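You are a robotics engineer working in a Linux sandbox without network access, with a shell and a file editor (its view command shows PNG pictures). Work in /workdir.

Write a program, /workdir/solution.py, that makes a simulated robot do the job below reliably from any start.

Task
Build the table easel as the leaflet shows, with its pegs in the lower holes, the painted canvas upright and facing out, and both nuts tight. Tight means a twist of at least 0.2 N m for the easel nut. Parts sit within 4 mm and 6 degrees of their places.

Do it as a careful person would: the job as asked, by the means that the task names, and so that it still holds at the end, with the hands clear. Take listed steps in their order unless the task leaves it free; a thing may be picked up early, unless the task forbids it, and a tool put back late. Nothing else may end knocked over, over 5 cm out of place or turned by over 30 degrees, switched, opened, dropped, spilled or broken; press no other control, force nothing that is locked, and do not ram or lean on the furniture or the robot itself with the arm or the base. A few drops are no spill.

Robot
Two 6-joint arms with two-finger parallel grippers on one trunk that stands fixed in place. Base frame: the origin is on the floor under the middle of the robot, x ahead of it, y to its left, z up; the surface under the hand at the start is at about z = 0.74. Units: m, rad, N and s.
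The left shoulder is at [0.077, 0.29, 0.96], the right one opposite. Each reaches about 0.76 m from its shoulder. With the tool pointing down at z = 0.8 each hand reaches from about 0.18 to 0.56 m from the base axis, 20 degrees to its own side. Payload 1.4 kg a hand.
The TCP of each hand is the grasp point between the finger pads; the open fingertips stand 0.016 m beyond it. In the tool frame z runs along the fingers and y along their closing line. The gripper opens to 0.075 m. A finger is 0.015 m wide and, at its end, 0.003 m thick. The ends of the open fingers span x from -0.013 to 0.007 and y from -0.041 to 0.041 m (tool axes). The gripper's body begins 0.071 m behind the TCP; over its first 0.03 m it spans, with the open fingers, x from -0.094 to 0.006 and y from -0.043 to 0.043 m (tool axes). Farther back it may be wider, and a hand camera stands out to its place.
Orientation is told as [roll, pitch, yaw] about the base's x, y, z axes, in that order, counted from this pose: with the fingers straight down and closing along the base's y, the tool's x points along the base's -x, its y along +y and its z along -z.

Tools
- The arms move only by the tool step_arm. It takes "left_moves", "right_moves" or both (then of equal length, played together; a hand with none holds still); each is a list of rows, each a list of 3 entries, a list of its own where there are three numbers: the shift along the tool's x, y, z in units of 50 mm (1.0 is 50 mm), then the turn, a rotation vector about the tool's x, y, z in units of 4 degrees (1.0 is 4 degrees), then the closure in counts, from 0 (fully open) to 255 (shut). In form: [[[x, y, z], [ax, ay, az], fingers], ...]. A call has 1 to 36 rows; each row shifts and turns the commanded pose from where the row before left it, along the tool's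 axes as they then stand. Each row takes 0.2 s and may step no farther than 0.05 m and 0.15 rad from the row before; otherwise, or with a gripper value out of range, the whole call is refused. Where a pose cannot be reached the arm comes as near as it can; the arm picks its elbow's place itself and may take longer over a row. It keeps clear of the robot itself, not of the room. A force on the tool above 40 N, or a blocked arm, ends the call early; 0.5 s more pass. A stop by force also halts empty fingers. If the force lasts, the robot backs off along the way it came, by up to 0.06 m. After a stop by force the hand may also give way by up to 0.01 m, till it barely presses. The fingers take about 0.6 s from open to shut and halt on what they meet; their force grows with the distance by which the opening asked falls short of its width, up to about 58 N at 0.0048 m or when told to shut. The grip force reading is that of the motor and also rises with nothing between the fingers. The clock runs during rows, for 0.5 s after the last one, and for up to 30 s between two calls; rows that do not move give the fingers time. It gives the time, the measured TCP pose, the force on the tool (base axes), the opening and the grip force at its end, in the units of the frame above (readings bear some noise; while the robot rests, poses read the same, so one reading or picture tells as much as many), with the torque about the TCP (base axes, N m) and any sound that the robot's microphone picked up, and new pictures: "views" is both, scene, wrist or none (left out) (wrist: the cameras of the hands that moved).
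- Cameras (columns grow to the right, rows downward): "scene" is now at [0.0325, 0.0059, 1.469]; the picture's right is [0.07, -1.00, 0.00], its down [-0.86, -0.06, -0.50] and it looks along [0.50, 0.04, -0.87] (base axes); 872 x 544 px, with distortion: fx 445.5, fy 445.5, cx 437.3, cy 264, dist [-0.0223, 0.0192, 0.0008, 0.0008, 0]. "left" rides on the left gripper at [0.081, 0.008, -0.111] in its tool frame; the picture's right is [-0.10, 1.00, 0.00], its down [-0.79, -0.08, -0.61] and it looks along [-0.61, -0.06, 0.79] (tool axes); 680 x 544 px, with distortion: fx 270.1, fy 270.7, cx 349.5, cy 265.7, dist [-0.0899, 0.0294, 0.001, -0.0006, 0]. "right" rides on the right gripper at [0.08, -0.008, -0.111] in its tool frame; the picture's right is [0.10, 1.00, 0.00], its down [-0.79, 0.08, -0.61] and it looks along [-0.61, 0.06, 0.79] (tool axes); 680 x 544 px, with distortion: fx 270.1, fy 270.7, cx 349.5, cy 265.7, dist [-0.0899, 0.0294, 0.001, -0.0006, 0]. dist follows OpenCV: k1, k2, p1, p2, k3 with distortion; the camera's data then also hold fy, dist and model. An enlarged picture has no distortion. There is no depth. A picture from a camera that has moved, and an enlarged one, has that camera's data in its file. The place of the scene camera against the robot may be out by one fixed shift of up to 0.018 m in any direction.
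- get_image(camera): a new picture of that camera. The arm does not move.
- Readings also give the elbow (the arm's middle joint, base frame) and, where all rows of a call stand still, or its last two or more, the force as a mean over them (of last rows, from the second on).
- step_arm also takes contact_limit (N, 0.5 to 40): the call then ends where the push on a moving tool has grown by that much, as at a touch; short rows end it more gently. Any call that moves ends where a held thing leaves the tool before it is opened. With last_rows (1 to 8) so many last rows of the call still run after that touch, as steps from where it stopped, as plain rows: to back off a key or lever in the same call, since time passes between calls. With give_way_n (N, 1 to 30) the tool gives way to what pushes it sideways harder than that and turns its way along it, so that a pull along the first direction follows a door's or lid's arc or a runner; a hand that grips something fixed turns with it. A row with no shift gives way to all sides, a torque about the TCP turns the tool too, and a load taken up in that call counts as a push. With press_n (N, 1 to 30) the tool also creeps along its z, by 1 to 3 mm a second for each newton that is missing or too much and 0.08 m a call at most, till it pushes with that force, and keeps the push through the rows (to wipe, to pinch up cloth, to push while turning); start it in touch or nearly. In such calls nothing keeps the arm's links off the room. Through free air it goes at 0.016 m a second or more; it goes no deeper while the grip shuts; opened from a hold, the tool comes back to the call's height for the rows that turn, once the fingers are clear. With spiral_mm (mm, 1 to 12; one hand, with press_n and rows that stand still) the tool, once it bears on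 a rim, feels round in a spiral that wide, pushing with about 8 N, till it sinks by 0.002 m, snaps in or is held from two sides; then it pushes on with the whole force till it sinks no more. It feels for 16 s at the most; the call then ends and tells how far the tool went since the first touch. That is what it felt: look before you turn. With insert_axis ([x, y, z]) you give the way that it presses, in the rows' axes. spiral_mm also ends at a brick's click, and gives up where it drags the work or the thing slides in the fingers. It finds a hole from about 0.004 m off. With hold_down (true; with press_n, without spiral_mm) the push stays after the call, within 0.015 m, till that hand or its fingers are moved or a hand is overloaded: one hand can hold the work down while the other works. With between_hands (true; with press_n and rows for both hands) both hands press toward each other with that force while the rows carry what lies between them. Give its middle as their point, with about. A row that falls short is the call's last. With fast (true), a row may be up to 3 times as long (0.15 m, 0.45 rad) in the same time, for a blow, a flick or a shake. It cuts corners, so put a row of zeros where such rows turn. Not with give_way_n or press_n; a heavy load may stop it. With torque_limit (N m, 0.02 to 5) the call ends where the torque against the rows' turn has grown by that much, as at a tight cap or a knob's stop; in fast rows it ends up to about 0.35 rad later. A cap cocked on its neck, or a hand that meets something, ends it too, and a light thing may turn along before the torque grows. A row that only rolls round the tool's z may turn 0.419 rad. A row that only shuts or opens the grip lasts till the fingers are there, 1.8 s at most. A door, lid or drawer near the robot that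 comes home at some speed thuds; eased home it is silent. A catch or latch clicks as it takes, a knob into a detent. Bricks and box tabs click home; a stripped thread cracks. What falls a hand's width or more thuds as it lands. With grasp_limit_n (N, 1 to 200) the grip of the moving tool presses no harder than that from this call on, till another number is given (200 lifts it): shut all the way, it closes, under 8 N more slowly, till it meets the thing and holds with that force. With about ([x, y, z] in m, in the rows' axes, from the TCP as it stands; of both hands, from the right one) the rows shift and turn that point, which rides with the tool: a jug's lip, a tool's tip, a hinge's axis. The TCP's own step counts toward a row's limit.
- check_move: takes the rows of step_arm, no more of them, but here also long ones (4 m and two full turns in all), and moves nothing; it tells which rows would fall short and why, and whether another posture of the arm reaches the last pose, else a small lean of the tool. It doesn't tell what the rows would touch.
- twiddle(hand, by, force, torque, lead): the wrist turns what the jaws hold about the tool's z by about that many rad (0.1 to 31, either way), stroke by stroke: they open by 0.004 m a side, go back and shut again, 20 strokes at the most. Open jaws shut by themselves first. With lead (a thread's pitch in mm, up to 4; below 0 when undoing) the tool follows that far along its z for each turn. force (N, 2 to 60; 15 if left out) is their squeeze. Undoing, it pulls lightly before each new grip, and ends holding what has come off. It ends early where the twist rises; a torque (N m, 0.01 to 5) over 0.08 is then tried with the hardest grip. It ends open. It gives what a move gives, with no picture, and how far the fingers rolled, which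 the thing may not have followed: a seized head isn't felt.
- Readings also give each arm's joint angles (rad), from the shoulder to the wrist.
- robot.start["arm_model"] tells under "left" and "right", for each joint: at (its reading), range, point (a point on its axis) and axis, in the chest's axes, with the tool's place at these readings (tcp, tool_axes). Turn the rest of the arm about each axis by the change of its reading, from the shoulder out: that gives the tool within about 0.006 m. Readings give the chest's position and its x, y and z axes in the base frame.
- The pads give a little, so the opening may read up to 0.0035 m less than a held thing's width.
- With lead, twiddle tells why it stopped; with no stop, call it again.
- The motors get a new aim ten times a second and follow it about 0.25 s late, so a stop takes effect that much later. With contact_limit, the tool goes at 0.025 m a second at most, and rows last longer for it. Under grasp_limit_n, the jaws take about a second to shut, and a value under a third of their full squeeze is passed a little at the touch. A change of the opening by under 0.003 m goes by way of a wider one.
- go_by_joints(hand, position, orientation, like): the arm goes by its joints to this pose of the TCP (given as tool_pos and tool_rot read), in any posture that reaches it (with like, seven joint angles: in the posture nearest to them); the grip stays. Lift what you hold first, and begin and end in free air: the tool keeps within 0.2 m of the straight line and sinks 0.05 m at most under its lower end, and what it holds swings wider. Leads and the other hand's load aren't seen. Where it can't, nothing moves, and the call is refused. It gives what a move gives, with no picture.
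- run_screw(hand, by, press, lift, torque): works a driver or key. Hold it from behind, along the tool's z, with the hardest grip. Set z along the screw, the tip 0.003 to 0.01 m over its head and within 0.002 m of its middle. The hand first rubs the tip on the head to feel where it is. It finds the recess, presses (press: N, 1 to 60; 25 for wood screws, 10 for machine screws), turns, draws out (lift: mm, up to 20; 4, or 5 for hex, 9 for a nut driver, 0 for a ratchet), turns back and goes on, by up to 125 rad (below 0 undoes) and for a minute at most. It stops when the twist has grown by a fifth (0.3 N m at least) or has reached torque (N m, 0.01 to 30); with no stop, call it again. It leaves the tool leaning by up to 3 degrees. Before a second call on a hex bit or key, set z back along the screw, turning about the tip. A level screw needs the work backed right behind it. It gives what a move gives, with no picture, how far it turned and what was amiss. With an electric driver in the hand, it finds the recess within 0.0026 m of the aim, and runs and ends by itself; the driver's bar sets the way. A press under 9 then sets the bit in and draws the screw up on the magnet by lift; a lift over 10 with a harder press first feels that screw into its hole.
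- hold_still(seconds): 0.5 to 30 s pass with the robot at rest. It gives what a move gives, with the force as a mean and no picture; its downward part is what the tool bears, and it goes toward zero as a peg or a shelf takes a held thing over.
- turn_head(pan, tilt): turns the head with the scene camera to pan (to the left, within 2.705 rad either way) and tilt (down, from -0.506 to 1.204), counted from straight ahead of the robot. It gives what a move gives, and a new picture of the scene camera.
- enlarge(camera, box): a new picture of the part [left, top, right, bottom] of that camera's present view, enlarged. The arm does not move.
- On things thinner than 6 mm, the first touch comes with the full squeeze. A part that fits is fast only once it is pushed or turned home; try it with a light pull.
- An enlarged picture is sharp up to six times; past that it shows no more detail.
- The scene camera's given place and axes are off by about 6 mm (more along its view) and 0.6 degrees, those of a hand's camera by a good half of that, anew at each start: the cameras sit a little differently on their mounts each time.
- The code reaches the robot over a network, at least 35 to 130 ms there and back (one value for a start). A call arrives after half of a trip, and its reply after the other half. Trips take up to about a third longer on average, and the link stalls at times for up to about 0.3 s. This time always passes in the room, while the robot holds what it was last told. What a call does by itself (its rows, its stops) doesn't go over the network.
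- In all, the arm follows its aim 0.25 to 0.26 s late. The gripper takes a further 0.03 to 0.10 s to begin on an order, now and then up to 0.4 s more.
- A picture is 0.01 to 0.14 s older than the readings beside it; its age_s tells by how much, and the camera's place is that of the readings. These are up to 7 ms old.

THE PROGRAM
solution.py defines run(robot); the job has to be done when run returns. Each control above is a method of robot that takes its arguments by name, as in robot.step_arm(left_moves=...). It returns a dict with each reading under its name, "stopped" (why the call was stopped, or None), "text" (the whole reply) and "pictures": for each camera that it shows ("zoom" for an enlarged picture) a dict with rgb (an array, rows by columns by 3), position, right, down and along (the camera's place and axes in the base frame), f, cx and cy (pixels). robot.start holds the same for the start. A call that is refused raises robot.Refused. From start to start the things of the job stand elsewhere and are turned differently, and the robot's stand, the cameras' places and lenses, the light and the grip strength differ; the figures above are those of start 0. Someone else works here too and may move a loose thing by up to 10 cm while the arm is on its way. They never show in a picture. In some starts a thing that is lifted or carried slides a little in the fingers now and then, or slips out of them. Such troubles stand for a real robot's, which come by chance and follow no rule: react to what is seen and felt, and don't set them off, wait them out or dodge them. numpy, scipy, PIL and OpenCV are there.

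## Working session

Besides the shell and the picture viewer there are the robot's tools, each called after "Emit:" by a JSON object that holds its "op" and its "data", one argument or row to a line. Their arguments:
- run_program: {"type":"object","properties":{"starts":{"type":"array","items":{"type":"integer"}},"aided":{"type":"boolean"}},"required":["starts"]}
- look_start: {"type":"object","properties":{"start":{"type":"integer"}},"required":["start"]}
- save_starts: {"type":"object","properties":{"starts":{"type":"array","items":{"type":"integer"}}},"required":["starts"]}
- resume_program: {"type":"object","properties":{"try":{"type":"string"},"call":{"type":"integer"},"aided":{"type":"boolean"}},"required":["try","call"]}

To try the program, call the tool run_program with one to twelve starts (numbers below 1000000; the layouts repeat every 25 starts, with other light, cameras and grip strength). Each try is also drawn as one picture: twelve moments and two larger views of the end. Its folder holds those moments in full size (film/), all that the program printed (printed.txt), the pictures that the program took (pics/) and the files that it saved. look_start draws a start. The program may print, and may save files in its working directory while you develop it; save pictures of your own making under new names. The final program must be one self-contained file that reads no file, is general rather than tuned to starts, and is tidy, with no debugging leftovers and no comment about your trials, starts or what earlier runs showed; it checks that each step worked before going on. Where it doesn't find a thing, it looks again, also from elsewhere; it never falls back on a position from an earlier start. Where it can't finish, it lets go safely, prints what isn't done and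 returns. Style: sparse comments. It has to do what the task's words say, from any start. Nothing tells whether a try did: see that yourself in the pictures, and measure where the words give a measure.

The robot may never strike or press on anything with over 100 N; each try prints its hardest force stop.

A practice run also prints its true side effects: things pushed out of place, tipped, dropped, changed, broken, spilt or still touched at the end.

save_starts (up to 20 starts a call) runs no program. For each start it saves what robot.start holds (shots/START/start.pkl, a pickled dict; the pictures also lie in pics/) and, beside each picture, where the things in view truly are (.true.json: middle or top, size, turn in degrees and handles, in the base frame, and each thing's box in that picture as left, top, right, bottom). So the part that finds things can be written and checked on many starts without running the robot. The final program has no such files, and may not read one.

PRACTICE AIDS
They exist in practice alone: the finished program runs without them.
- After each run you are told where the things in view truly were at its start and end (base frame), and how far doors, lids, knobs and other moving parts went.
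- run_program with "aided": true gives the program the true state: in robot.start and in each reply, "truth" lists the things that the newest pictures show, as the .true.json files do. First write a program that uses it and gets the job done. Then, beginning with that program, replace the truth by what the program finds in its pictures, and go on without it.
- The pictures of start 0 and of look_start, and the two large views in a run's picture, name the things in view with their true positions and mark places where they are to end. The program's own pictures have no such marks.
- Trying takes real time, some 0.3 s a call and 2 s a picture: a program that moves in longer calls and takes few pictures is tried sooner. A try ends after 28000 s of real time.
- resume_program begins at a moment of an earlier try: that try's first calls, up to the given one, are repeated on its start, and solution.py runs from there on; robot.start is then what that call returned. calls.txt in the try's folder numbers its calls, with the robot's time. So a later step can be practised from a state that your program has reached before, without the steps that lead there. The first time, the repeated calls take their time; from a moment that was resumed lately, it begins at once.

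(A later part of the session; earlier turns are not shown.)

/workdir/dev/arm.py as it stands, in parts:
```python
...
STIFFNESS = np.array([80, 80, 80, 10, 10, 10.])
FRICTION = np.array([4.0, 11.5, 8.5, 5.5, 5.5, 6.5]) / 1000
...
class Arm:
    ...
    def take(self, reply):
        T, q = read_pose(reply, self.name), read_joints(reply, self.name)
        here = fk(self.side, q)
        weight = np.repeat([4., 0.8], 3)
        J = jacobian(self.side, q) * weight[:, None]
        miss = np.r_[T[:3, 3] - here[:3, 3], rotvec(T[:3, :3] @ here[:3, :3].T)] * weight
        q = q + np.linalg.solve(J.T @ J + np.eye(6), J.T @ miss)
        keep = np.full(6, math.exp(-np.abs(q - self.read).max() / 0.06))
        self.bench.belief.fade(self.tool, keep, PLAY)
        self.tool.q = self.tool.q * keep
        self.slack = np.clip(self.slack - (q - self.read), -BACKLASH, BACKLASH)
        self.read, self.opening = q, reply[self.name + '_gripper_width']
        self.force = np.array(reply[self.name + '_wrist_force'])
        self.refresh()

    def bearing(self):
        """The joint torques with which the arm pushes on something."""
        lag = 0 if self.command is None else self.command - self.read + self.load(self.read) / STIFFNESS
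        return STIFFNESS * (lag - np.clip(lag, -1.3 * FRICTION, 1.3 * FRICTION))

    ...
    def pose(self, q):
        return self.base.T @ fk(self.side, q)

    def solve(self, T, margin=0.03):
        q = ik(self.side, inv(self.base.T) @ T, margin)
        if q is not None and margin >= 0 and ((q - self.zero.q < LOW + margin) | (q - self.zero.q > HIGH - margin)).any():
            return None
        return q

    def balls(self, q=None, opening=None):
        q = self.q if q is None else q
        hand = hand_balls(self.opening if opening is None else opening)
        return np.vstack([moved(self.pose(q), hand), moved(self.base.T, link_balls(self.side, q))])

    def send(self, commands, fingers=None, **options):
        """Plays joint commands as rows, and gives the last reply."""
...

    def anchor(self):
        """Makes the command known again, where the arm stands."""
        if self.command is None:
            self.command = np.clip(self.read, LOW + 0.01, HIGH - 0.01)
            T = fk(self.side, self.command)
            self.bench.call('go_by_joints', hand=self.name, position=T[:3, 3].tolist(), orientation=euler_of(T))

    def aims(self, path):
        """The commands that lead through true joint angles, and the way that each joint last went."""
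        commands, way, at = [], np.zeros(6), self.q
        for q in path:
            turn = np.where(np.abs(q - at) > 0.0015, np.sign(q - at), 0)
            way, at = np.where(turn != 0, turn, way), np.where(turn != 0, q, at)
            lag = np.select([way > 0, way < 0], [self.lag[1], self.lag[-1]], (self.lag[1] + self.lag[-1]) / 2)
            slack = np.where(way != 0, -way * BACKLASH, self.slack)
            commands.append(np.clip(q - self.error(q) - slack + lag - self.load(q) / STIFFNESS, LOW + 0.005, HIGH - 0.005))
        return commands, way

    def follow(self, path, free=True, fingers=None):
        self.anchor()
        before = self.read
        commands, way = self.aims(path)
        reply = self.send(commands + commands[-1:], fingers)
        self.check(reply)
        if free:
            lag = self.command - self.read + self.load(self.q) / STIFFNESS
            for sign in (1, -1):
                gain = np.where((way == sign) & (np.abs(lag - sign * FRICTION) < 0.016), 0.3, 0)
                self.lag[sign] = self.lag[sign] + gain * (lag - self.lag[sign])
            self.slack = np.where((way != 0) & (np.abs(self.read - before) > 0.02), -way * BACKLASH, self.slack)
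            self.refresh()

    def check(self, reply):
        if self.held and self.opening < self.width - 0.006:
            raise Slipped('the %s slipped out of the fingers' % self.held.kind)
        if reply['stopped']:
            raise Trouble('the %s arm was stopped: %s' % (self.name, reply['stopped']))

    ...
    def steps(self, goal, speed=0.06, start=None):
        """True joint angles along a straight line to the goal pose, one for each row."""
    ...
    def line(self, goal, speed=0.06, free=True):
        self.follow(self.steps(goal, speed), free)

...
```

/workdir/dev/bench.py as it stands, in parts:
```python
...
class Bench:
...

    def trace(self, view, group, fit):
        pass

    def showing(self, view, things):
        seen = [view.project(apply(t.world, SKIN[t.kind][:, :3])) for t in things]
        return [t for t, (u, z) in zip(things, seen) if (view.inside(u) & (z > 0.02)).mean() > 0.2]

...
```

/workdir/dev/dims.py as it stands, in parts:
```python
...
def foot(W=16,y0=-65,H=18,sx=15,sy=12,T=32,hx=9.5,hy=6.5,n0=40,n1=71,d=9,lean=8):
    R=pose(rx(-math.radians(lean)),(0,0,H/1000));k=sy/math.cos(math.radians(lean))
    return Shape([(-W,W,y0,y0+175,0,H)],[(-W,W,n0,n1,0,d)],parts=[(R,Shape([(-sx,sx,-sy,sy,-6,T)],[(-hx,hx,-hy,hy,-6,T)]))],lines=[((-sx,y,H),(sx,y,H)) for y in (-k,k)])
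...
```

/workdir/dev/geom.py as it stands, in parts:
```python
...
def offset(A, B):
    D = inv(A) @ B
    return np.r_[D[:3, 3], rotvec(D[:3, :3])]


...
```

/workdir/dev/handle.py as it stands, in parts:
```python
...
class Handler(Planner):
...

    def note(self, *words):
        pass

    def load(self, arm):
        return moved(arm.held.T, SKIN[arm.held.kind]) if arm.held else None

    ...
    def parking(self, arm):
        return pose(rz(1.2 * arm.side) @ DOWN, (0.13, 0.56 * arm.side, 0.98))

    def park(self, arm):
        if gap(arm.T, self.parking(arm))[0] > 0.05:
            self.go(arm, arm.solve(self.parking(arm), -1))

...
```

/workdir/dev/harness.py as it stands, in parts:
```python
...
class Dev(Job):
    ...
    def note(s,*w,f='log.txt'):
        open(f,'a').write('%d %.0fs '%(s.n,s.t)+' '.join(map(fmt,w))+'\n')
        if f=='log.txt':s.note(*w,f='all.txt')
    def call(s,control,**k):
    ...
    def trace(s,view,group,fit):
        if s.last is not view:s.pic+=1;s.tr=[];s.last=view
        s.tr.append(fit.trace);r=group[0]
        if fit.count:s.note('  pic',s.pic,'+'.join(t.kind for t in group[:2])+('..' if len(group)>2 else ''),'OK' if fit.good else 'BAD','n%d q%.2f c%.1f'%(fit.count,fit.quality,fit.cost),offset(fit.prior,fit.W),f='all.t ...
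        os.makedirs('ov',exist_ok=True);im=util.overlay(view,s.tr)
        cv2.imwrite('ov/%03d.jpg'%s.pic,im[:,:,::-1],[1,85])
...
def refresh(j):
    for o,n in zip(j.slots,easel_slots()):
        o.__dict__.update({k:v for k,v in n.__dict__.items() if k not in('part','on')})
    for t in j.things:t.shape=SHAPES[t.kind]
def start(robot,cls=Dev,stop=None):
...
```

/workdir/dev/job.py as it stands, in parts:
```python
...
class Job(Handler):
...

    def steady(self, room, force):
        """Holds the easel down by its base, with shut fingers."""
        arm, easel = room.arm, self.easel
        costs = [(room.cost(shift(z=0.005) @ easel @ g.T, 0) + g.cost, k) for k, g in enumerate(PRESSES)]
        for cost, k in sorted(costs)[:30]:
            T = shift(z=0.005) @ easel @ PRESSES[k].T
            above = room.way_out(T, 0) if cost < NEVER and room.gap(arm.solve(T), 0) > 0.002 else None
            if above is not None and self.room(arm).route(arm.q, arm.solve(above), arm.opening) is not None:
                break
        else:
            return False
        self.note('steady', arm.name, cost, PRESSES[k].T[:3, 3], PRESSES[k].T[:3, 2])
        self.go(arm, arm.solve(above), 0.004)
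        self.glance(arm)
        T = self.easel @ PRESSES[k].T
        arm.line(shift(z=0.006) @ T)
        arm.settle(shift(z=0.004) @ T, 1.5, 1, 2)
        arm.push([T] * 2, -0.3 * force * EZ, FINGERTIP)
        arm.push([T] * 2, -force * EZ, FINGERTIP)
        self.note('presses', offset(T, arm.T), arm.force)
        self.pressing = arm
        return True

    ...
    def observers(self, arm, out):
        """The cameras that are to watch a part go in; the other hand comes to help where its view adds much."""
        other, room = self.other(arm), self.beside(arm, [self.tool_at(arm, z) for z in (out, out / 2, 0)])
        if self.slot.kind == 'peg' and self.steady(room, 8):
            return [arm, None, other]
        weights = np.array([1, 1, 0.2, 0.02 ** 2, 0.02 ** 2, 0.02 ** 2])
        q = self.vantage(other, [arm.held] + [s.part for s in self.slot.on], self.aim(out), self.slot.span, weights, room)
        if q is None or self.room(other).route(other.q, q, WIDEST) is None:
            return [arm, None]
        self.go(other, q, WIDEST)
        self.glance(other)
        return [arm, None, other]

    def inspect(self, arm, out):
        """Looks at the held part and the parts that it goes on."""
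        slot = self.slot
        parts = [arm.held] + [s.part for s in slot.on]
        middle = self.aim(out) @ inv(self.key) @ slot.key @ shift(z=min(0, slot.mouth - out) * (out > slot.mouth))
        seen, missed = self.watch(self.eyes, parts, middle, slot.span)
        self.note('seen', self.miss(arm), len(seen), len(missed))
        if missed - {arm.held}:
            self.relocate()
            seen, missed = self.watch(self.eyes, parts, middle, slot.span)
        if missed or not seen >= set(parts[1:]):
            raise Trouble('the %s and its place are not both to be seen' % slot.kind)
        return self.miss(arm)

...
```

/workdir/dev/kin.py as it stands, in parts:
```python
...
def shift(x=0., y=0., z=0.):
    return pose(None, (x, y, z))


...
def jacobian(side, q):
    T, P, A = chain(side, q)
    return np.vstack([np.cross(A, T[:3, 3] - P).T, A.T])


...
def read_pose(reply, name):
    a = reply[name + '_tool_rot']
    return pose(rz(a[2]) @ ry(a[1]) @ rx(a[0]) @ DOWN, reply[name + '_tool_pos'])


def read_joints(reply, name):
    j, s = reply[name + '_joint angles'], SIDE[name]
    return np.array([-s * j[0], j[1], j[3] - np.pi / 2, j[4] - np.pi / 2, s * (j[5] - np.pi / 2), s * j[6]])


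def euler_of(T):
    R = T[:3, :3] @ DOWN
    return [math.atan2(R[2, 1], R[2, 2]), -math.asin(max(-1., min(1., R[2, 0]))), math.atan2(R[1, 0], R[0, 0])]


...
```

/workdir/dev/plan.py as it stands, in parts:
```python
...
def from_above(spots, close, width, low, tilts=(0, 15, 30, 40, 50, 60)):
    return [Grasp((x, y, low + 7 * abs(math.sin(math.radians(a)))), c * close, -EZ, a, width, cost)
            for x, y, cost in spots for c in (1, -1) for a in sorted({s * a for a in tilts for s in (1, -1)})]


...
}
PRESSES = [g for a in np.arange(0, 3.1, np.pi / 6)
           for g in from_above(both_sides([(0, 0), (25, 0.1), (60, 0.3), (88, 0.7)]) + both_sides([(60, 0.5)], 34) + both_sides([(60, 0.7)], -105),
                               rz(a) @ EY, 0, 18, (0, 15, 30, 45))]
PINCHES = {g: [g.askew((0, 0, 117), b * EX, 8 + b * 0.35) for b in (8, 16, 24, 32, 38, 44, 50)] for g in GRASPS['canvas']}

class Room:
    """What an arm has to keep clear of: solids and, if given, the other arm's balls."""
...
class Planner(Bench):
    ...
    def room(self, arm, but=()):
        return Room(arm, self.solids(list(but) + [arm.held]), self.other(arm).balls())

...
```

```bash
cd /workdir; cat runs/024_start5/log.txt
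```

```text
5 13s plain [6.9, 7.7, 15.2, 6.5, 5.1, 3.7]
7 15s plain [2.0, 1.7, 14.4, 13.5, 5.8, 6.2]
9 17s plain [8.1, 3.8, 22.7, 4.9, 2.9, 0.9]
11 19s plain [9.5, 10.9, 17.5, 6.3, 4.5, -1.3]
12 23s still [9.3, 10.3, 16.4, 6.8, 4.4, -1.3]
13 24s zero rows [9.0, 9.7, 14.6, 6.4, 4.5, -1.3]
21 32s after small [4.2, 13.0, 6.6, 8.2, 7.6, 2.1]
29 41s after small [2.5, 16.5, 0.3, 14.3, 9.2, 5.7]
37 49s after small [0.4, 9.0, 12.8, 7.9, 11.4, 6.1]
45 58s after small [0.6, 16.2, -3.4, 20.5, 9.6, 4.2]
47 59s byj [4.2, 15.1, 7.9, 13.1, 5.4, 3.6]
49 61s byj [3.6, 16.6, 8.3, 13.2, 7.7, 5.8]
51 62s byj [5.8, 13.9, 15.3, 4.2, 5.5, 1.8]
53 64s byj [3.6, 14.6, 12.7, 9.6, 9.0, 1.9]
55 66s plain [2.8, 7.8, 11.1, 13.6, 7.7, 6.0]
58 75s after 30 rows [4.0, 15.9, 5.7, 14.5, 7.6, 9.2]
61 84s after 30 rows [2.7, 16.9, 4.1, 11.8, 2.5, 7.5]
64 93s after 30 rows [3.9, 12.7, 5.9, 11.1, 8.0, 9.9]
66 100s slow [1.9, 14.7, -5.0, 13.0, 7.6, 8.3]
68 108s slow [-5.0, 11.2, -1.4, 13.0, 11.1, 9.1]
70 116s slow [-4.7, 13.0, -5.0, 18.4, 10.0, 10.9]
71 117s creep [-5.6, 12.8, -3.6, 18.1, 12.8, 13.2]
72 118s creep [-5.2, 10.3, -0.8, 15.2, 11.9, 12.0]
73 119s creep [-7.4, 9.3, 0.2, 15.1, 11.7, 10.4]
74 120s creep [-7.4, 11.4, -4.3, 17.3, 15.6, 14.0]
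75 120s creep [-5.8, 12.4, -3.6, 15.9, 7.3, 11.2]
76 122s creep [-4.2, 12.0, -1.3, 14.5, 9.2, 13.2]
77 122s creep [-4.4, 11.2, -0.8, 15.0, 9.7, 11.5]
78 124s creep [-4.0, 13.4, -5.9, 16.9, 12.0, 13.2]
79 124s creep [-2.8, 9.9, -4.0, 11.9, 11.6, 11.1]
80 126s creep [-5.5, 12.0, -5.4, 14.1, 14.0, 13.7]
81 126s creep [-6.9, 13.9, -10.5, 15.6, 10.5, 11.8]
82 128s creep [-5.2, 9.2, -8.2, 14.8, 9.7, 12.5]
83 128s creepj [0.5, 10.5, -5.3, 7.4, 2.6, 2.4]
84 129s creepj [0.7, 8.9, -3.4, 2.6, 4.5, 4.0]
85 130s creepj [1.4, 11.6, -3.0, 6.4, 6.6, 6.6]
86 131s creepj [3.0, 11.5, -0.5, 7.1, 5.1, 8.6]
87 131s creepj [2.8, 11.3, 1.2, 5.8, 6.7, 4.8]
88 132s creepj [3.1, 13.1, 1.9, 7.2, 8.7, 6.8]
89 133s creepj [2.3, 9.0, 3.8, 1.9, 9.3, 3.8]
90 134s creepj [2.9, 10.7, 2.0, 4.5, 11.1, 5.5]
91 135s creepj [5.3, 12.7, 0.6, 5.9, 6.4, 2.4]
92 135s creepj [5.1, 8.1, 1.1, -3.5, 8.2, 0.5]
93 136s creepj [4.2, 8.6, 3.0, -1.4, 10.4, 3.2]
94 137s creepj [4.8, 8.9, 4.5, 0.2, 8.4, 0.8]
```

```bash
cd /workdir; cat > solution.py <<'E'
import sys;sys.path.insert(0,'/workdir/dev')
from harness import *
def run(robot):
    j=Dev(robot);rng=np.random.default_rng(0)
    for arm in j.arms:
        T=j.parking(arm);j.call('go_by_joints',hand=arm.name,position=T[:3,3].tolist(),orientation=euler_of(T));arm.command=ik(arm.side,T)
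    arm=j.arms[1]
    A=ik(-1,pose(rz(.6)@ry(-.5)@rx(.3)@DOWN,(.42,-.05,.92)));TA=fk(-1,A)
    j.go(arm,A)
    def byj(c):
        T=fk(-1,c);j.call('go_by_joints',hand='right',position=T[:3,3].tolist(),orientation=euler_of(T));arm.command=c
    def say(t):j.note(t,offset(TA,fk(-1,arm.read)),np.round((A-arm.read)*1e3,1).tolist())
    def raw(rows):j.call('step_arm',right_moves=rows)
    def dither():
        arm.send([A+FRICTION*(1,1,-1,1,1,1)*2.6*(1-k/12)*(-1)**k for k in range(12)]+[A])
    for v in (.004,.006,.014):
        byj(A);dither();say('ref')
        raw([[[v,v,-v],[0,0,0],0]]*36);raw([[[-18*v,-18*v,18*v],[0,0,0],0]]*2);dither();say('v%g'%v)
    for v in (.004,.014):
        byj(A);dither();say('ref')
        raw([[[0,0,0],[v,v,v],0]]*36);raw([[[0,0,0],[-18*v]*3,0]]*2);dither();say('rot%g'%v)
    byj(A)
    for k in range(8):dither();say('dither')
    for k in range(8):byj(A);dither();say('byj dither')
    for k in range(6):
        for i in range(4):raw([[[.2,.2,0],[0,0,0],0]]);raw([[[-.2,-.2,0],[0,0,0],0]])
        dither();say('calls')
    byj(A)
    for k in range(6):
        raw([[[.2,.2,0],[0,0,0],0],[[-.2,-.2,0],[0,0,0],0]]*10);dither();say('rows')
E
```

```text
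(no output)
```

Emit:
{"op": "run_program", "data": {
  "starts": [5]
}}

```text
start 5: the program ran to its end; ended at 254 s after 120 calls; force stops 0; side effects: none; picture: runs/025_start5/film.png
truly, at the start (base frame, m): easel cross rail middle [0.496, 0.03, 0.749], turned 90.0 degrees; easel foot middle [0.317, 0.004, 0.766], turned 164.0 degrees; easel upright middle [0.328, 0.307, 0.76], turned -2.0 degrees; ledge peg middle [0.317, -0.274, 0.752], turned -90.0 degrees; easel foot middle [0.375, -0.195, 0.772], turned 70.0 degrees; easel upright middle [0.378, 0.306, 0.76], turned -2.0 degrees; ledge peg middle [0.317, -0.329, 0.752], turned -90.0 degrees; easel ledge middle [0.576, 0.379, 0.76], turned -170.0 degrees; painted canvas middle [0.548, -0.245, 0.81], turned -90.0 degrees; easel head rail middle [0.576, 0.123, 0.751], turned 87.0 degrees; easel nut middle [0.435, 0.047, 0.747], turned 119.0 degrees; easel nut middle [0.274, -0.394, 0.747], turned -92.0 degrees; canvas board middle [0.43, -0.245, 0.758], turned -90.0 degrees; upright board middle [0.453, 0.303, 0.747], turned -92.0 degrees
truly, at the end (base frame, m): easel cross rail middle [0.496, 0.03, 0.749], turned 90.0 degrees; easel foot middle [0.317, 0.004, 0.766], turned 164.0 degrees; easel upright middle [0.328, 0.307, 0.76], turned -2.0 degrees; ledge peg middle [0.317, -0.274, 0.752], turned -90.0 degrees; easel foot middle [0.375, -0.195, 0.772], turned 70.0 degrees; easel upright middle [0.378, 0.306, 0.76], turned -2.0 degrees; ledge peg middle [0.317, -0.329, 0.752], turned -90.0 degrees; easel ledge middle [0.576, 0.379, 0.76], turned -170.0 degrees; painted canvas middle [0.548, -0.245, 0.81], turned -90.0 degrees; easel head rail middle [0.576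, 0.123, 0.751], turned 87.0 degrees; easel nut middle [0.435, 0.047, 0.747], turned 119.0 degrees; easel nut middle [0.274, -0.394, 0.747], turned -92.0 degrees; canvas board middle [0.43, -0.245, 0.758], turned -90.0 degrees; table easel leaflet middle [0.79, 0.025, 0.873], turned -92.0 degrees; upright board middle [0.453, 0.303, 0.747], turned -92.0 degrees
```

```bash
cd /workdir; cat runs/025_start5/log.txt
```

```text
5 15s ref [0.8 -1.1 0.4|0.0 -0.0 -0.1] [1.9, 0.6, -4.9, 4.5, -0.1, -3.2]
8 27s v0.004 [1.9 0.4 2.2|-0.1 0.4 0.0] [-2.3, -4.5, -2.5, 0.8, 0.4, 0.4]
10 30s ref [1.2 -0.9 1.6|0.0 0.2 0.1] [0.6, -4.5, -0.9, 0.9, 1.0, -0.9]
13 42s v0.006 [0.5 -0.3 1.5|0.1 0.2 -0.1] [-1.5, -4.8, 2.0, -0.3, 2.8, -1.5]
15 46s ref [2.2 -0.3 0.9|0.0 0.2 0.2] [0.4, 0.2, -6.9, 2.0, 0.7, 1.1]
18 58s v0.014 [0.6 0.3 1.6|0.1 0.2 0.1] [-3.0, -4.1, 1.0, 0.3, 4.3, 2.7]
20 62s ref [1.1 0.2 0.6|0.1 0.3 0.1] [-1.4, -1.1, -0.8, -2.1, 2.6, 1.0]
23 74s rot0.004 [0.3 0.5 1.1|0.2 0.2 0.1] [-3.4, -2.4, 0.7, 0.4, 5.4, 4.1]
25 78s ref [1.7 0.5 1.9|0.0 0.4 0.0] [-3.0, -4.1, -1.3, -0.6, 2.8, 0.8]
28 90s rot0.014 [1.0 -0.4 1.3|0.2 0.4 0.2] [-1.3, -5.7, 4.0, -4.9, 4.2, 2.0]
30 94s dither [1.7 0.2 1.4|-0.0 0.3 0.1] [-1.2, -2.4, -3.1, 0.2, 0.3, 0.7]
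31 98s dither [2.1 -0.2 1.1|0.1 0.4 -0.1] [-1.4, -2.1, -2.6, -2.1, 2.8, -2.9]
32 101s dither [1.3 0.0 1.2|0.2 0.3 0.1] [-2.0, -1.9, -2.5, 0.7, 4.0, 2.3]
33 104s dither [0.5 -0.5 1.4|-0.1 0.1 -0.0] [0.3, -4.8, 1.1, 0.7, -1.2, -1.4]
34 107s dither [0.8 0.2 0.5|0.1 0.2 0.0] [-1.4, -1.6, 0.6, -2.7, 2.6, 0.7]
35 110s dither [0.6 -1.1 1.4|0.1 0.3 -0.0] [0.2, -6.4, 4.0, -2.6, 2.3, -2.6]
36 114s dither [0.8 0.4 0.6|0.0 0.3 -0.1] [-1.9, -2.5, 1.9, -4.2, 1.8, -1.1]
37 117s dither [0.1 -0.7 2.0|0.2 0.2 -0.0] [-1.6, -7.9, 5.5, -1.2, 4.2, -0.7]
39 121s byj dither [0.6 -0.3 1.5|0.1 0.2 -0.0] [-1.5, -4.8, 1.7, -0.6, 3.0, -0.7]
41 125s byj dither [1.3 -0.8 0.7|-0.1 0.3 0.1] [1.8, -3.8, 1.5, -4.4, -1.4, -2.5]
43 129s byj dither [0.2 0.2 1.4|-0.0 0.1 -0.0] [-1.9, -4.4, 1.8, 0.6, 1.0, 0.6]
45 133s byj dither [2.4 0.4 0.8|0.1 0.4 0.2] [-1.6, 0.3, -5.5, -1.1, 2.4, 2.9]
47 137s byj dither [1.4 -0.1 1.1|0.2 0.2 -0.1] [-1.8, -1.4, -2.8, 0.6, 3.9, -0.7]
49 141s byj dither [2.2 -0.1 0.3|0.0 0.3 0.2] [0.4, 0.7, -4.8, -2.1, 0.6, 0.7]
51 145s byj dither [1.3 0.0 0.8|0.0 0.4 0.0] [-1.3, -2.9, 0.9, -4.3, 2.1, -1.0]
53 149s byj dither [0.4 -0.9 1.3|0.1 0.2 0.0] [0.1, -6.2, 4.2, -2.4, 1.8, -1.1]
62 158s calls [1.3 -0.3 1.7|-0.0 0.3 -0.0] [-0.9, -4.4, -1.0, 0.7, 0.8, -1.1]
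71 168s calls [1.7 0.1 2.4|-0.1 0.4 0.0] [-2.0, -6.9, 0.5, -1.0, 0.4, -0.6]
80 178s calls [1.7 0.5 2.1|0.0 0.4 0.0] [-3.1, -4.4, -1.7, 0.1, 2.4, 0.9]
89 187s calls [1.7 1.0 1.3|-0.1 0.4 0.0] [-2.8, -2.5, -1.4, -2.5, 0.5, 0.7]
98 197s calls [0.5 0.4 1.4|-0.2 0.2 0.1] [-1.1, -4.8, 1.8, -0.5, -1.8, 1.9]
107 207s calls [2.1 -0.3 1.9|0.1 0.3 0.1] [-1.3, -2.9, -5.1, 2.7, 2.5, 1.4]
110 215s rows [1.2 -0.3 1.8|0.0 0.3 -0.0] [-1.0, -4.5, -0.8, 0.9, 1.1, -1.1]
112 223s rows [1.2 -0.1 1.4|-0.0 0.2 -0.0] [-0.9, -2.3, -2.9, 2.4, 0.7, -1.0]
114 231s rows [0.0 -0.4 1.4|0.1 0.2 -0.0] [-1.3, -6.5, 5.6, -2.9, 2.3, -0.9]
116 238s rows [-0.5 -0.1 1.6|0.0 0.1 -0.1] [-1.6, -5.9, 4.5, 0.7, 0.8, -0.7]
118 246s rows [1.2 0.2 1.6|0.1 0.3 0.0] [-3.0, -4.2, 0.4, -1.2, 4.4, 1.0]
120 254s rows [0.4 0.4 2.2|0.0 0.2 -0.1] [-3.4, -6.1, 2.2, 1.1, 2.6, 0.9]
```

```bash
cd /workdir; export OMP_NUM_THREADS=1; cat > /tmp/rd.py <<'E'
import sys,re;sys.path.insert(0,'/workdir/dev')
from arm import *
np.set_printoptions(precision=2,suppress=True,linewidth=190)
t=open('/workdir/runs/025_start5/replies.txt').read().split('--- ')[1:]
E=[]
for b in t[4:]:
    r={k:eval(v) for k,v in re.findall(r'^(right_(?:tool_pos|tool_rot|joint angles|elbow)): (.*)$',b,re.M)}
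    q=read_joints(r,'right');E.append(offset(read_pose(r,'right'),fk(-1,q))*1e3)
    if 30<=int(b.split()[0])<=37:print(r['right_joint angles'],r['right_tool_pos'],r['right_elbow'])
E=np.array(E);print(E.mean(0),E.std(0))
E
python /tmp/rd.py; sed -n '/^--- 70 /,/^--- 71 /p' runs/024_start5/replies.txt | grep -v left
```

```text
[0.487, 0.408, 0.0, 1.632, 0.641, 1.218, -0.106] [0.419, -0.0501, 0.9181] [0.1699, -0.242, 1.2019]
[0.487, 0.408, 0.0, 1.632, 0.644, 1.22, -0.11] [0.4189, -0.0505, 0.918] [0.1699, -0.242, 1.2019]
[0.487, 0.408, 0.0, 1.632, 0.641, 1.222, -0.105] [0.4193, -0.0499, 0.9184] [0.1699, -0.242, 1.2019]
[0.485, 0.41, 0.0, 1.628, 0.641, 1.216, -0.108] [0.4204, -0.0498, 0.9184] [0.1711, -0.2409, 1.2022]
[0.487, 0.407, 0.0, 1.628, 0.644, 1.22, -0.106] [0.4194, -0.0501, 0.9192] [0.17, -0.242, 1.2022]
[0.485, 0.412, 0.0, 1.625, 0.644, 1.22, -0.11] [0.4206, -0.0502, 0.9183] [0.1709, -0.2411, 1.2019]
[0.487, 0.408, 0.0, 1.627, 0.646, 1.22, -0.108] [0.4193, -0.0498, 0.9191] [0.1702, -0.2411, 1.2019]
[0.487, 0.414, 0.0, 1.623, 0.642, 1.222, -0.108] [0.4207, -0.0496, 0.9182] [0.1711, -0.2412, 1.202]
[ 0.02  0.01 -0.05 -0.09 -0.04  0.06] [0.31 0.28 0.22 1.01 1.06 0.99]
--- 70 step_arm
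time_s: 115.6
right_tool_pos: [0.4223, -0.0477, 0.9248]
right_tool_rot: [0.291, -0.522, 0.595]
right_wrist_force: [0.8, 0.5, 0.1]
right_moment: [-0.01, 0.01, -0.02]
right_gripper_width: 0.075
right_grasp_force: 0.1
right_joint angles: [0.49, 0.393, 0.0, 1.634, 0.623, 1.227, -0.096]
right_elbow: [0.167, -0.2429, 1.2039]
right joints allow a turn about the tool's z of: [2.269, -1.92]
chest position: [0.0001, 0.0001, 0.96]
chest axes: [[1.0, 0.0, 0.0], [0.0, 1.0, 0.0], [0.0, 0.0, 1.0]]
head pan, tilt: [0.016, 1.061]
--- 71 step_arm
```

```bash
cd /workdir
cat > solution.py <<'E'
import sys;sys.path.insert(0,'/workdir/dev')
from harness import *
def follow(s,path,gain,small):
    s.anchor();before=s.read;q0=s.q
    commands,way=s.aims(path);s.check(s.send(commands+commands[-1:]))
    lag=s.command-s.read
    g=np.where(np.abs(path[-1]-q0)<.03,gain,.3)
    if small:g=np.where(np.abs(s.read-before)<.3*np.abs(path[-1]-q0),1,g)
    for sign in(1,-1):s.lag[sign]=s.lag[sign]+np.where(way==sign,g,0)*(lag-s.lag[sign])
    s.slack=np.where((way!=0)&(np.abs(s.read-before)>0.02),-way*BACKLASH,s.slack);s.refresh()
def soft(arm,goal):
    e=offset(arm.T,goal);R=arm.T[:3,:3];e=np.r_[R@e[:3],R@e[3:]]
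    J=jacobian(arm.side,arm.q);W=np.array([1,.4,.4,1,1,1.])*.01**2
    return arm.q+W*(J.T@np.linalg.solve(J*W@J.T+np.diag(np.array([.0003,.0003,.001,.008,.008,.008])**2),e))
def run(robot):
    j=Dev(robot);rng=np.random.default_rng(0);out=[]
    for arm in j.arms:
        T=j.parking(arm);j.call('go_by_joints',hand=arm.name,position=T[:3,3].tolist(),orientation=euler_of(T));arm.command=ik(arm.side,T)
    for arm in j.arms:
        n=0
        while n<8:
            R=rz(rng.uniform(-1,.2)*arm.side)@ry(rng.uniform(-1.1,.3))@rx(rng.uniform(-.6,.6))@rz(rng.uniform(-1.5,1.5))@DOWN
            G=pose(R,(rng.uniform(.33,.48),rng.uniform(-.05,.1)*arm.side,rng.uniform(.87,1.02)));q=arm.solve(G,.15)
            if q is None or j.room(arm).gap(q,WIDEST)<.035 or arm.balls(q)[:,2].min()<.84 or arm.solve(shift(z=.04)@G,.1) is None:continue
            try:j.go(arm,q)
            except Trouble: continue
            n+=1;keep={k:v.copy() for k,v in arm.lag.items()}
            for m in range(4):
                arm.lag={k:v.copy() for k,v in keep.items()}
                arm.line(shift(*rng.normal(0,.003,2),.03)@G);E=[]
                if m==0:
                    arm.line(shift(z=.003)@G);E.append(arm.T[:3,3]-G[:3,3])
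                    for k in range(3):
                        if np.abs(E[-1][:2]).max()>.0005:arm.line(shift(z=.003)@G)
                        E.append(arm.T[:3,3]-G[:3,3])
                    for z in(0,-.003):arm.line(shift(z=z)@G,.015,False);E.append(arm.T[:3,3]-G[:3,3])
                else:
                    for z in(.012,.009,.006,.003,0,-.003):
                        g=shift(z=z)@G
                        path=arm.steps(g,.02 if z<.01 else .06)
                        if m==3 and z<.01:path=[soft(arm,g)]
                        follow(arm,path,(0,.3,.6,.6)[m],m>1);E.append(arm.T[:3,3]-G[:3,3])
                out.append((m,E))
        j.park(arm)
    for m in range(4):
        E=np.array([e for k,e in out if k==m])*1e3
        j.note(m,'rms',np.sqrt((E[...,:2]**2).sum(2).mean(0)),'max',np.linalg.norm(E[...,:2],axis=2).max(0),'z',E[...,2].mean(0),E[...,2].std(0))
E
```

```text
(no output)
```

Emit:
{"op": "run_program", "data": {
  "starts": [5]
}}

```text
start 5: the program ran to its end; ended at 598 s after 448 calls; force stops 0; side effects: none; picture: runs/026_start5/film.png
truly, at the start (base frame, m): easel cross rail middle [0.496, 0.03, 0.749], turned 90.0 degrees; easel foot middle [0.317, 0.004, 0.766], turned 164.0 degrees; easel upright middle [0.328, 0.307, 0.76], turned -2.0 degrees; ledge peg middle [0.317, -0.274, 0.752], turned -90.0 degrees; easel foot middle [0.375, -0.195, 0.772], turned 70.0 degrees; easel upright middle [0.378, 0.306, 0.76], turned -2.0 degrees; ledge peg middle [0.317, -0.329, 0.752], turned -90.0 degrees; easel ledge middle [0.576, 0.379, 0.76], turned -170.0 degrees; painted canvas middle [0.548, -0.245, 0.81], turned -90.0 degrees; easel head rail middle [0.576, 0.123, 0.751], turned 87.0 degrees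; easel nut middle [0.435, 0.047, 0.747], turned 119.0 degrees; easel nut middle [0.274, -0.394, 0.747], turned -92.0 degrees; canvas board middle [0.43, -0.245, 0.758], turned -90.0 degrees; upright board middle [0.453, 0.303, 0.747], turned -92.0 degrees
truly, at the end (base frame, m): easel cross rail middle [0.496, 0.03, 0.749], turned 90.0 degrees; easel foot middle [0.317, 0.004, 0.766], turned 164.0 degrees; easel upright middle [0.328, 0.307, 0.76], turned -2.0 degrees; ledge peg middle [0.317, -0.274, 0.752], turned -90.0 degrees; easel foot middle [0.375, -0.195, 0.772], turned 70.0 degrees; easel upright middle [0.378, 0.306, 0.76], turned -2.0 degrees; ledge peg middle [0.317, -0.329, 0.752], turned -90.0 degrees; easel ledge middle [0.576, 0.379, 0.76], turned -170.0 degrees; painted canvas middle [0.548, -0.245, 0.81], turned -90.0 degrees; easel head rail middle [0.576, 0.123, 0.751], turned 87.0 degrees; easel nut middle [0.435, 0.047, 0.747], turned 119.0 degrees; easel nut middle [0.274, -0.394, 0.747], turned -92.0 degrees; green rag middle [0.373, -0.693, 0.758], its own corners [[0.306, -0.754, 0.743], [0.342, -0.682, 0.741], [0.403, -0.565, 0.741], [0.364, -0.74, 0.744]], 27% lying open
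```

```bash
cd /workdir; cat runs/026_start5/log.txt
```

```text
448 598s 0 rms [1069.5 653.0 632.7|38.5 43.9 61.5] max [2330.9 1290.5 1278.3|92.0 89.9 122.7] z [2240.9 2664.0 2775.2|166.6 -7.7 -184.7] [1946.7 1504.7 1388.1|80.4 69.7 59.4]
448 598s 1 rms [1362.6 1008.3 750.9|50.6 44.3 45.6] max [2037.3 1920.3 1116.4|93.7 93.7 77.7] z [11534.9 8386.7 5776.5|133.0 -18.2 -170.6] [1576.8 1182.0 1006.8|79.2 58.6 64.3]
448 598s 2 rms [1500.2 1171.6 898.2|50.1 56.0 40.9] max [2846.7 2568.5 1705.9|105.8 109.9 75.6] z [12445.1 8056.2 5368.8|184.4 -13.8 -181.1] [1844.8 1616.3 1604.5|87.6 52.2 66.2]
448 598s 3 rms [1459.5 836.4 1269.0|50.0 34.7 44.5] max [3027.4 1381.7 4122.1|100.3 61.8 79.4] z [11428.0 8506.2 6596.6|208.3 26.9 -133.0] [2236.9 1979.9 1472.9|60.0 44.3 45.7]
```

```bash
cd /workdir; export OMP_NUM_THREADS=1; cat > /tmp/lg.py <<'E'
import sys;sys.path.insert(0,'/workdir/dev')
from harness import *
np.set_printoptions(precision=1)
for f in sys.argv[1:]:
    j=pickle.load(open(f,'rb'))
    print(f[5:8],j.n,*['mid %s half %s now %s'%((a.lag[1]+a.lag[-1])*500,(a.lag[1]-a.lag[-1])*500,None if a.command is None else (a.command-a.read)*1e3) for a in j.arms[1:]])
E
python /tmp/lg.py runs/016_start5/ck_{25,88,124,167}.pkl runs/018_start5/ck_238.pkl runs/020_start5/ck_{257,271}.pkl runs/021_start5/ck_{294,322,328,350}.pkl runs/022_start5/ck_*.pkl
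```

```text
016 25 mid [ 0.6  1.2  0.5 -2.7  0.1 -0.1] half [ 3.8 10.2  9.1  6.9  5.4  4.8] now [-2.3  8.5 -6.3  1.7 -2.9  2.9]
016 88 mid [-0.3  1.5 -3.2 -1.   0.4  0.7] half [ 4.4 12.1  8.4  6.4  5.6  6.4] now [-2.4 -5.5  3.8  0.6  3.7 -5.5]
016 124 mid [-0.6  0.3 -2.5 -2.2 -0.1  0.6] half [ 4.8 12.9  7.9  8.2  6.8  6.7] now [ -4.3 -16.1 -13.3   7.7   1.    6.1]
016 167 mid [-0.2  0.4 -2.  -2.6 -0.   0.4] half [ 4.4 12.8  8.4  7.7  6.8  6.5] now [ 0.6 -7.8  3.7  1.1 -6.1  6.1]
018 238 mid [-0.   0.6 -4.  -0.8  0.1  0.1] half [ 4.6 13.   6.4  5.8  6.9  6.2] now [ 3.1 13.1 -8.5  2.4  7.1  5. ]
020 257 mid [-0.3  1.7 -6.   0.2 -0.3  1.2] half [ 4.8 10.9  7.2  6.1  6.4  5.9] now [  4.4  -5.7 -17.1   6.4   4.2  -6.2]
020 271 mid [ 0.4  2.8 -6.3 -2.  -0.2  1.5] half [ 4.2 10.6  6.1  6.5  6.3  5.6] now [  2.8  -7.7 -11.  -16.2  -5.   -4. ]
021 294 mid [ 0.1  3.6 -5.2 -3.7 -0.4  0.4] half [ 5.  12.9  5.   6.8  6.8  5.5] now [  6.5 -12.7  -4.5   0.9  -8.1  -7.7]
021 322 mid [-2.6  5.3 -4.1 -5.  -0.1  2.6] half [ 4.7 10.7  5.3  6.2  7.2  4.6] now [ -4.5  -6.2 -10.5   4.3   2.3   3.8]
021 328 mid [-2.5  6.5 -3.8 -5.   0.3  3. ] half [ 4.8 11.9  5.5  6.2  6.8  4.2] now [  1.2  21.9   1.3 -35.7  -4.6   1.5]
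021 350 mid [-3.1  6.5 -1.3 -8.   1.7  3.9] half [ 5.1 11.9  8.1  9.2  8.2  3.6] now [ -8.1  16.4  11.2 -34.9  25.2   8.5]
022 333 mid [-2.8  6.7 -3.7 -5.   1.   3.3] half [ 4.5 12.2  5.7  6.2  6.1  3.9] now [ -0.6  23.2   2.3 -40.4   0.3   2.1]
022 352 mid [-4.1  6.9  0.3 -7.4  3.2  5. ] half [ 5.8 12.1  9.6  8.6  8.3  5.6] now [ -6.6  15.1  10.8 -38.   31.7   6.4]
```

```bash
cd /workdir/dev; python - <<'E'
s=open('arm.py').read()
old=s[s.index("    def anchor(self):"):s.index("    def aims(self")]
s=s.replace(old,'''    def anchor(self, again=False):
        """Makes the command known again: where the arm stands if it is lost, else where it ought to be."""
        if self.command is None or again:
            if self.command is None:
                self.command = np.clip(self.read, LOW + 0.01, HIGH - 0.01)
            T, before = fk(self.side, self.command), self.read
            self.bench.call('go_by_joints', hand=self.name, position=T[:3, 3].tolist(), orientation=euler_of(T), like=self.angles)
            if np.abs(self.read - before).max() > 0.006:
                self.bench.note('anchor', self.name, np.round((self.read - before) * 1000).tolist(), np.round(self.read, 2).tolist())

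''')
s=s.replace('''        self.force = np.array(reply[self.name + '_wrist_force'])
''','''        self.force, self.angles = np.array(reply[self.name + '_wrist_force']), list(reply[self.name + '_joint angles'])
''')
old=s[s.index("        if free:\n            lag ="):s.index("            self.slack = np.where((way != 0)")]
s=s.replace(old,'''        if free:
            if len(path) > 12 or (np.abs(self.lagging() - way * FRICTION) > 0.005 + FRICTION * (1.4 - np.abs(way) * 0.7)).any():
                self.anchor(True)
            lag, stuck = self.lagging(), np.abs(self.read - before) < 0.3 * np.abs(path[-1] - start)
            for sign in (1, -1):
                gain = np.where((way == sign) & (np.abs(lag - sign * FRICTION) < 0.016), 0.3 + 0.4 * stuck, 0)
                self.lag[sign] = self.lag[sign] + gain * (lag - self.lag[sign])
''')
s=s.replace("        before = self.read\n        commands, way","        before, start = self.read, self.q\n        commands, way")
s=s.replace('''    def bearing(self):
        """The joint torques with which the arm pushes on something."""
        lag = 0 if self.command is None else self.command - self.read + self.load(self.read) / STIFFNESS
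''','''    def lagging(self):
        return np.zeros(6) if self.command is None else self.command - self.read + self.load(self.read) / STIFFNESS

    def bearing(self):
        """The joint torques with which the arm pushes on something."""
        lag = self.lagging()
''')
open('arm.py','w').write(s)
s=open('bench.py').read()
s=s.replace('''    def trace(self, view, group, fit):
        pass
''','''    def trace(self, view, group, fit):
        pass

    def note(self, *words):
        pass
''')
open('bench.py','w').write(s)
s=open('handle.py').read()
s=s.replace('''    def note(self, *words):
        pass

''','')
open('handle.py','w').write(s)
s=open('plan.py').read()
old=s[s.index("PRESSES = "):s.index("PINCHES = ")]
s=s.replace(old,'''PRESSES = [g for a in np.arange(0, 3.1, np.pi / 6)
           for g in from_above([(0, 60.8, 0), (0, 40, 0.1), (0, 24, 0.3), (0, 92, 0.7), (0, -45, 0.5)], rz(a) @ EY, 0, 18, (0, 15, 30, 45))]
''')
open('plan.py','w').write(s)
s=open('job.py').read()
s=s.replace('''    def steady(self, room, force):
        """Holds the easel down by its base, with shut fingers."""
        arm, easel = room.arm, self.easel
        costs = [(room.cost(shift(z=0.005) @ easel @ g.T, 0) + g.cost, k) for k, g in enumerate(PRESSES)]
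        for cost, k in sorted(costs)[:30]:
            T = shift(z=0.005) @ easel @ PRESSES[k].T
''','''    def steady(self, room, foot, force):
        """Holds the easel down by a foot, with shut fingers."""
        arm = room.arm
        costs = [(room.cost(shift(z=0.005) @ foot.world @ g.T, 0) + g.cost, k) for k, g in enumerate(PRESSES)]
        for cost, k in sorted(costs)[:30]:
            T = shift(z=0.005) @ foot.world @ PRESSES[k].T
''')
s=s.replace("T = self.easel @ PRESSES[k].T","T = foot.world @ PRESSES[k].T")
s=s.replace("self.steady(room, 8)","self.steady(room, self.slot.on[0].on[0].part, 8)")
s=s.replace('''        if missed or not seen >= set(parts[1:]):
''','''        if not seen >= set(parts[1:]) or (missed and out > slot.mouth):
''')
open('job.py','w').write(s)
s=open('harness.py').read()
s=s.replace("    for t in j.things:t.shape","    for a in j.arms:a.angles=getattr(a,'angles',None) or j.reply[a.name+'_joint angles']\n    for t in j.things:t.shape")
open('harness.py','w').write(s)
E
grep -n "def note" *.py; cat > ../solution.py <<'E'
import sys;sys.path.insert(0,'/workdir/dev')
from harness import *
def run(robot):
    start(robot,stop='done head')
E
cat resume.txt
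```

```text
bench.py:82:    def note(self, *words):
harness.py:12:    def note(s,*w,f='log.txt'):
021_start5 322
```

Emit:
{"op": "resume_program", "data": {
  "try": "021_start5",
  "call": 322
}}

```text
start 5: the program ran to its end; ended at 639 s after 55 calls; force stops 0; side effects: none; picture: runs/027_start5/film.png
truly, at the start (base frame, m): easel cross rail middle [0.496, 0.03, 0.749], turned 90.0 degrees; easel foot middle [0.317, 0.004, 0.766], turned 164.0 degrees; easel upright middle [0.328, 0.307, 0.76], turned -2.0 degrees; ledge peg middle [0.317, -0.274, 0.752], turned -90.0 degrees; easel foot middle [0.375, -0.195, 0.772], turned 70.0 degrees; easel upright middle [0.378, 0.306, 0.76], turned -2.0 degrees; ledge peg middle [0.317, -0.329, 0.752], turned -90.0 degrees; easel ledge middle [0.576, 0.379, 0.76], turned -170.0 degrees; painted canvas middle [0.548, -0.245, 0.81], turned -90.0 degrees; easel head rail middle [0.576, 0.123, 0.751], turned 87.0 degrees; easel nut middle [0.435, 0.047, 0.747], turned 119.0 degrees; easel nut middle [0.274, -0.394, 0.747], turned -92.0 degrees; canvas board middle [0.43, -0.245, 0.758], turned -90.0 degrees; upright board middle [0.453, 0.303, 0.747], turned -92.0 degrees
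truly, at the end (base frame, m): easel cross rail middle [0.391, 0.06, 0.749], turned -169.0 degrees; easel foot middle [0.458, 0.035, 0.766], turned 11.0 degrees; easel upright middle [0.34, 0.012, 0.877], turned 11.0 degrees; ledge peg middle [0.462, 0.015, 0.825], turned 17.0 degrees; easel foot middle [0.34, 0.012, 0.766], turned 11.0 degrees; easel upright middle [0.458, 0.036, 0.877], turned 11.0 degrees; ledge peg middle [0.344, -0.008, 0.825], turned 19.0 degrees; easel ledge middle [0.576, 0.379, 0.76], turned -170.0 degrees; painted canvas middle [0.548, -0.245, 0.81], turned -90.0 degrees; easel head rail middle [0.576, 0.123, 0.751], turned 87.0 degrees; easel nut middle [0.274, -0.394, 0.747], turned -92.0 degrees; upright board middle [0.453, 0.303, 0.747], turned -92.0 degrees; canvas board middle [0.43, -0.245, 0.758], turned -90.0 degrees; table easel leaflet middle [0.79, 0.025, 0.873], turned -92.0 degrees
^^^^^^^^^^^^^^^^^^^^^^
  File "/workdir/dev/job.py", line 40, in shift_aside
    raise Trouble('there is no place to put the %s down' % part.kind)
arm.Trouble: there is no place to put the ledge down

end 377 639 s sim, 179 s real
```

```bash
cd /workdir/runs/027_start5; grep -v "^ *File\|^    " log.txt | cut -c1-150| head -90
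```

```text
322 567s RESUMED 021_start5 322
325 578s anchor right [-0.0, 12.0, 0.0, -13.0, -0.0, 0.0] [0.74, 0.31, 1.21, -2.48, -0.27, -1.75]
326 578s steady left 0.6182 [0.0067 0.0724 0.0321] [-0.3536 -0.6124 -0.7071]
329 590s anchor left [-1.0, 8.0, 0.0, -2.0, 1.0, 0.0] [-0.42, 0.42, 0.53, -1.1, -0.84, -1.44]
335 596s presses [-0.6 -0.2 -1.1|-0.0 0.0 -0.3] [ 0.6  1.3 11.2]
335 596s MARK over peg
338 598s seen [0.7 -1.2 16.1|-0.2 0.1 0.2] 2 0
342 600s seen [0.2 1.7 13.9|0.3 0.4 0.2] 2 0
345 602s seen [-0.4 -0.4 16.2|-0.1 -0.1 0.0] 2 0
346 603s settle [0.2 -0.1 -0.4|-0.0 0.0 -0.0]
347 604s peck [2.6 -4.3 13.5|-0.7 -1.0 -0.2]
348 608s shove 7.5 2.5 0.7 [2.6 -4.2 12.9|-0.7 -0.8 -0.3] [-0.7 -2.5  1.1]
350 608s seen [2.3 -4.6 14.3|-0.4 -1.0 0.1] 2 0
354 612s settle [0.4 0.1 0.2|-0.1 0.0 0.1]
355 614s peck [2.2 -4.8 14.4|-1.0 -1.3 -0.4]
356 618s shove 7.5 2.5 0.7 [1.2 -4.0 13.4|-0.8 -0.9 -0.5] [ 0.7 -2.5  2.2]
358 618s seen [1.6 -4.4 14.3|-0.8 -1.0 -0.8] 2 0
363 623s settle [-1.8 -1.7 0.9|-0.2 0.1 -0.2]
364 625s peck [2.5 -0.4 13.2|-0.3 -1.0 -0.1]
365 629s shove 7.5 2.5 0.7 [-1.0 0.7 2.9|0.7 1.4 0.1] [ 0.5  0.3 -2.2]
366 629s seen [0.2 0.7 1.7|0.3 1.3 -1.2] 1 1
367 630s shove -1 0.5 0 [0.7 -0.1 0.1|0.1 -0.0 -0.1] [1.  0.2 1.3]
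368 630s seen [-0.2 -0.4 0.2|0.3 -0.1 0.2] 1 0
369 632s shove 0 0 0 [1.2 0.0 0.5|-0.1 -0.3 -0.1] [ 1.   0.1 -2.8]
373 636s anchor right [3.0, -10.0, -1.0, 27.0, -4.0, -5.0] [0.89, 0.1, 1.19, -2.23, -0.4, -1.83]
376 639s anchor left [3.0, 0.0, -7.0, 9.0, -0.0, -5.0] [-0.41, 0.41, 0.52, -1.09, -0.85, -1.43]
377 639s placed [1.4 -0.6 -0.9|0.1 0.1 0.2]
377 639s MARK done peg
377 639s Traceback (most recent call last):
arm.Trouble: there is no place to put the ledge down

377 639s MARK failed
```

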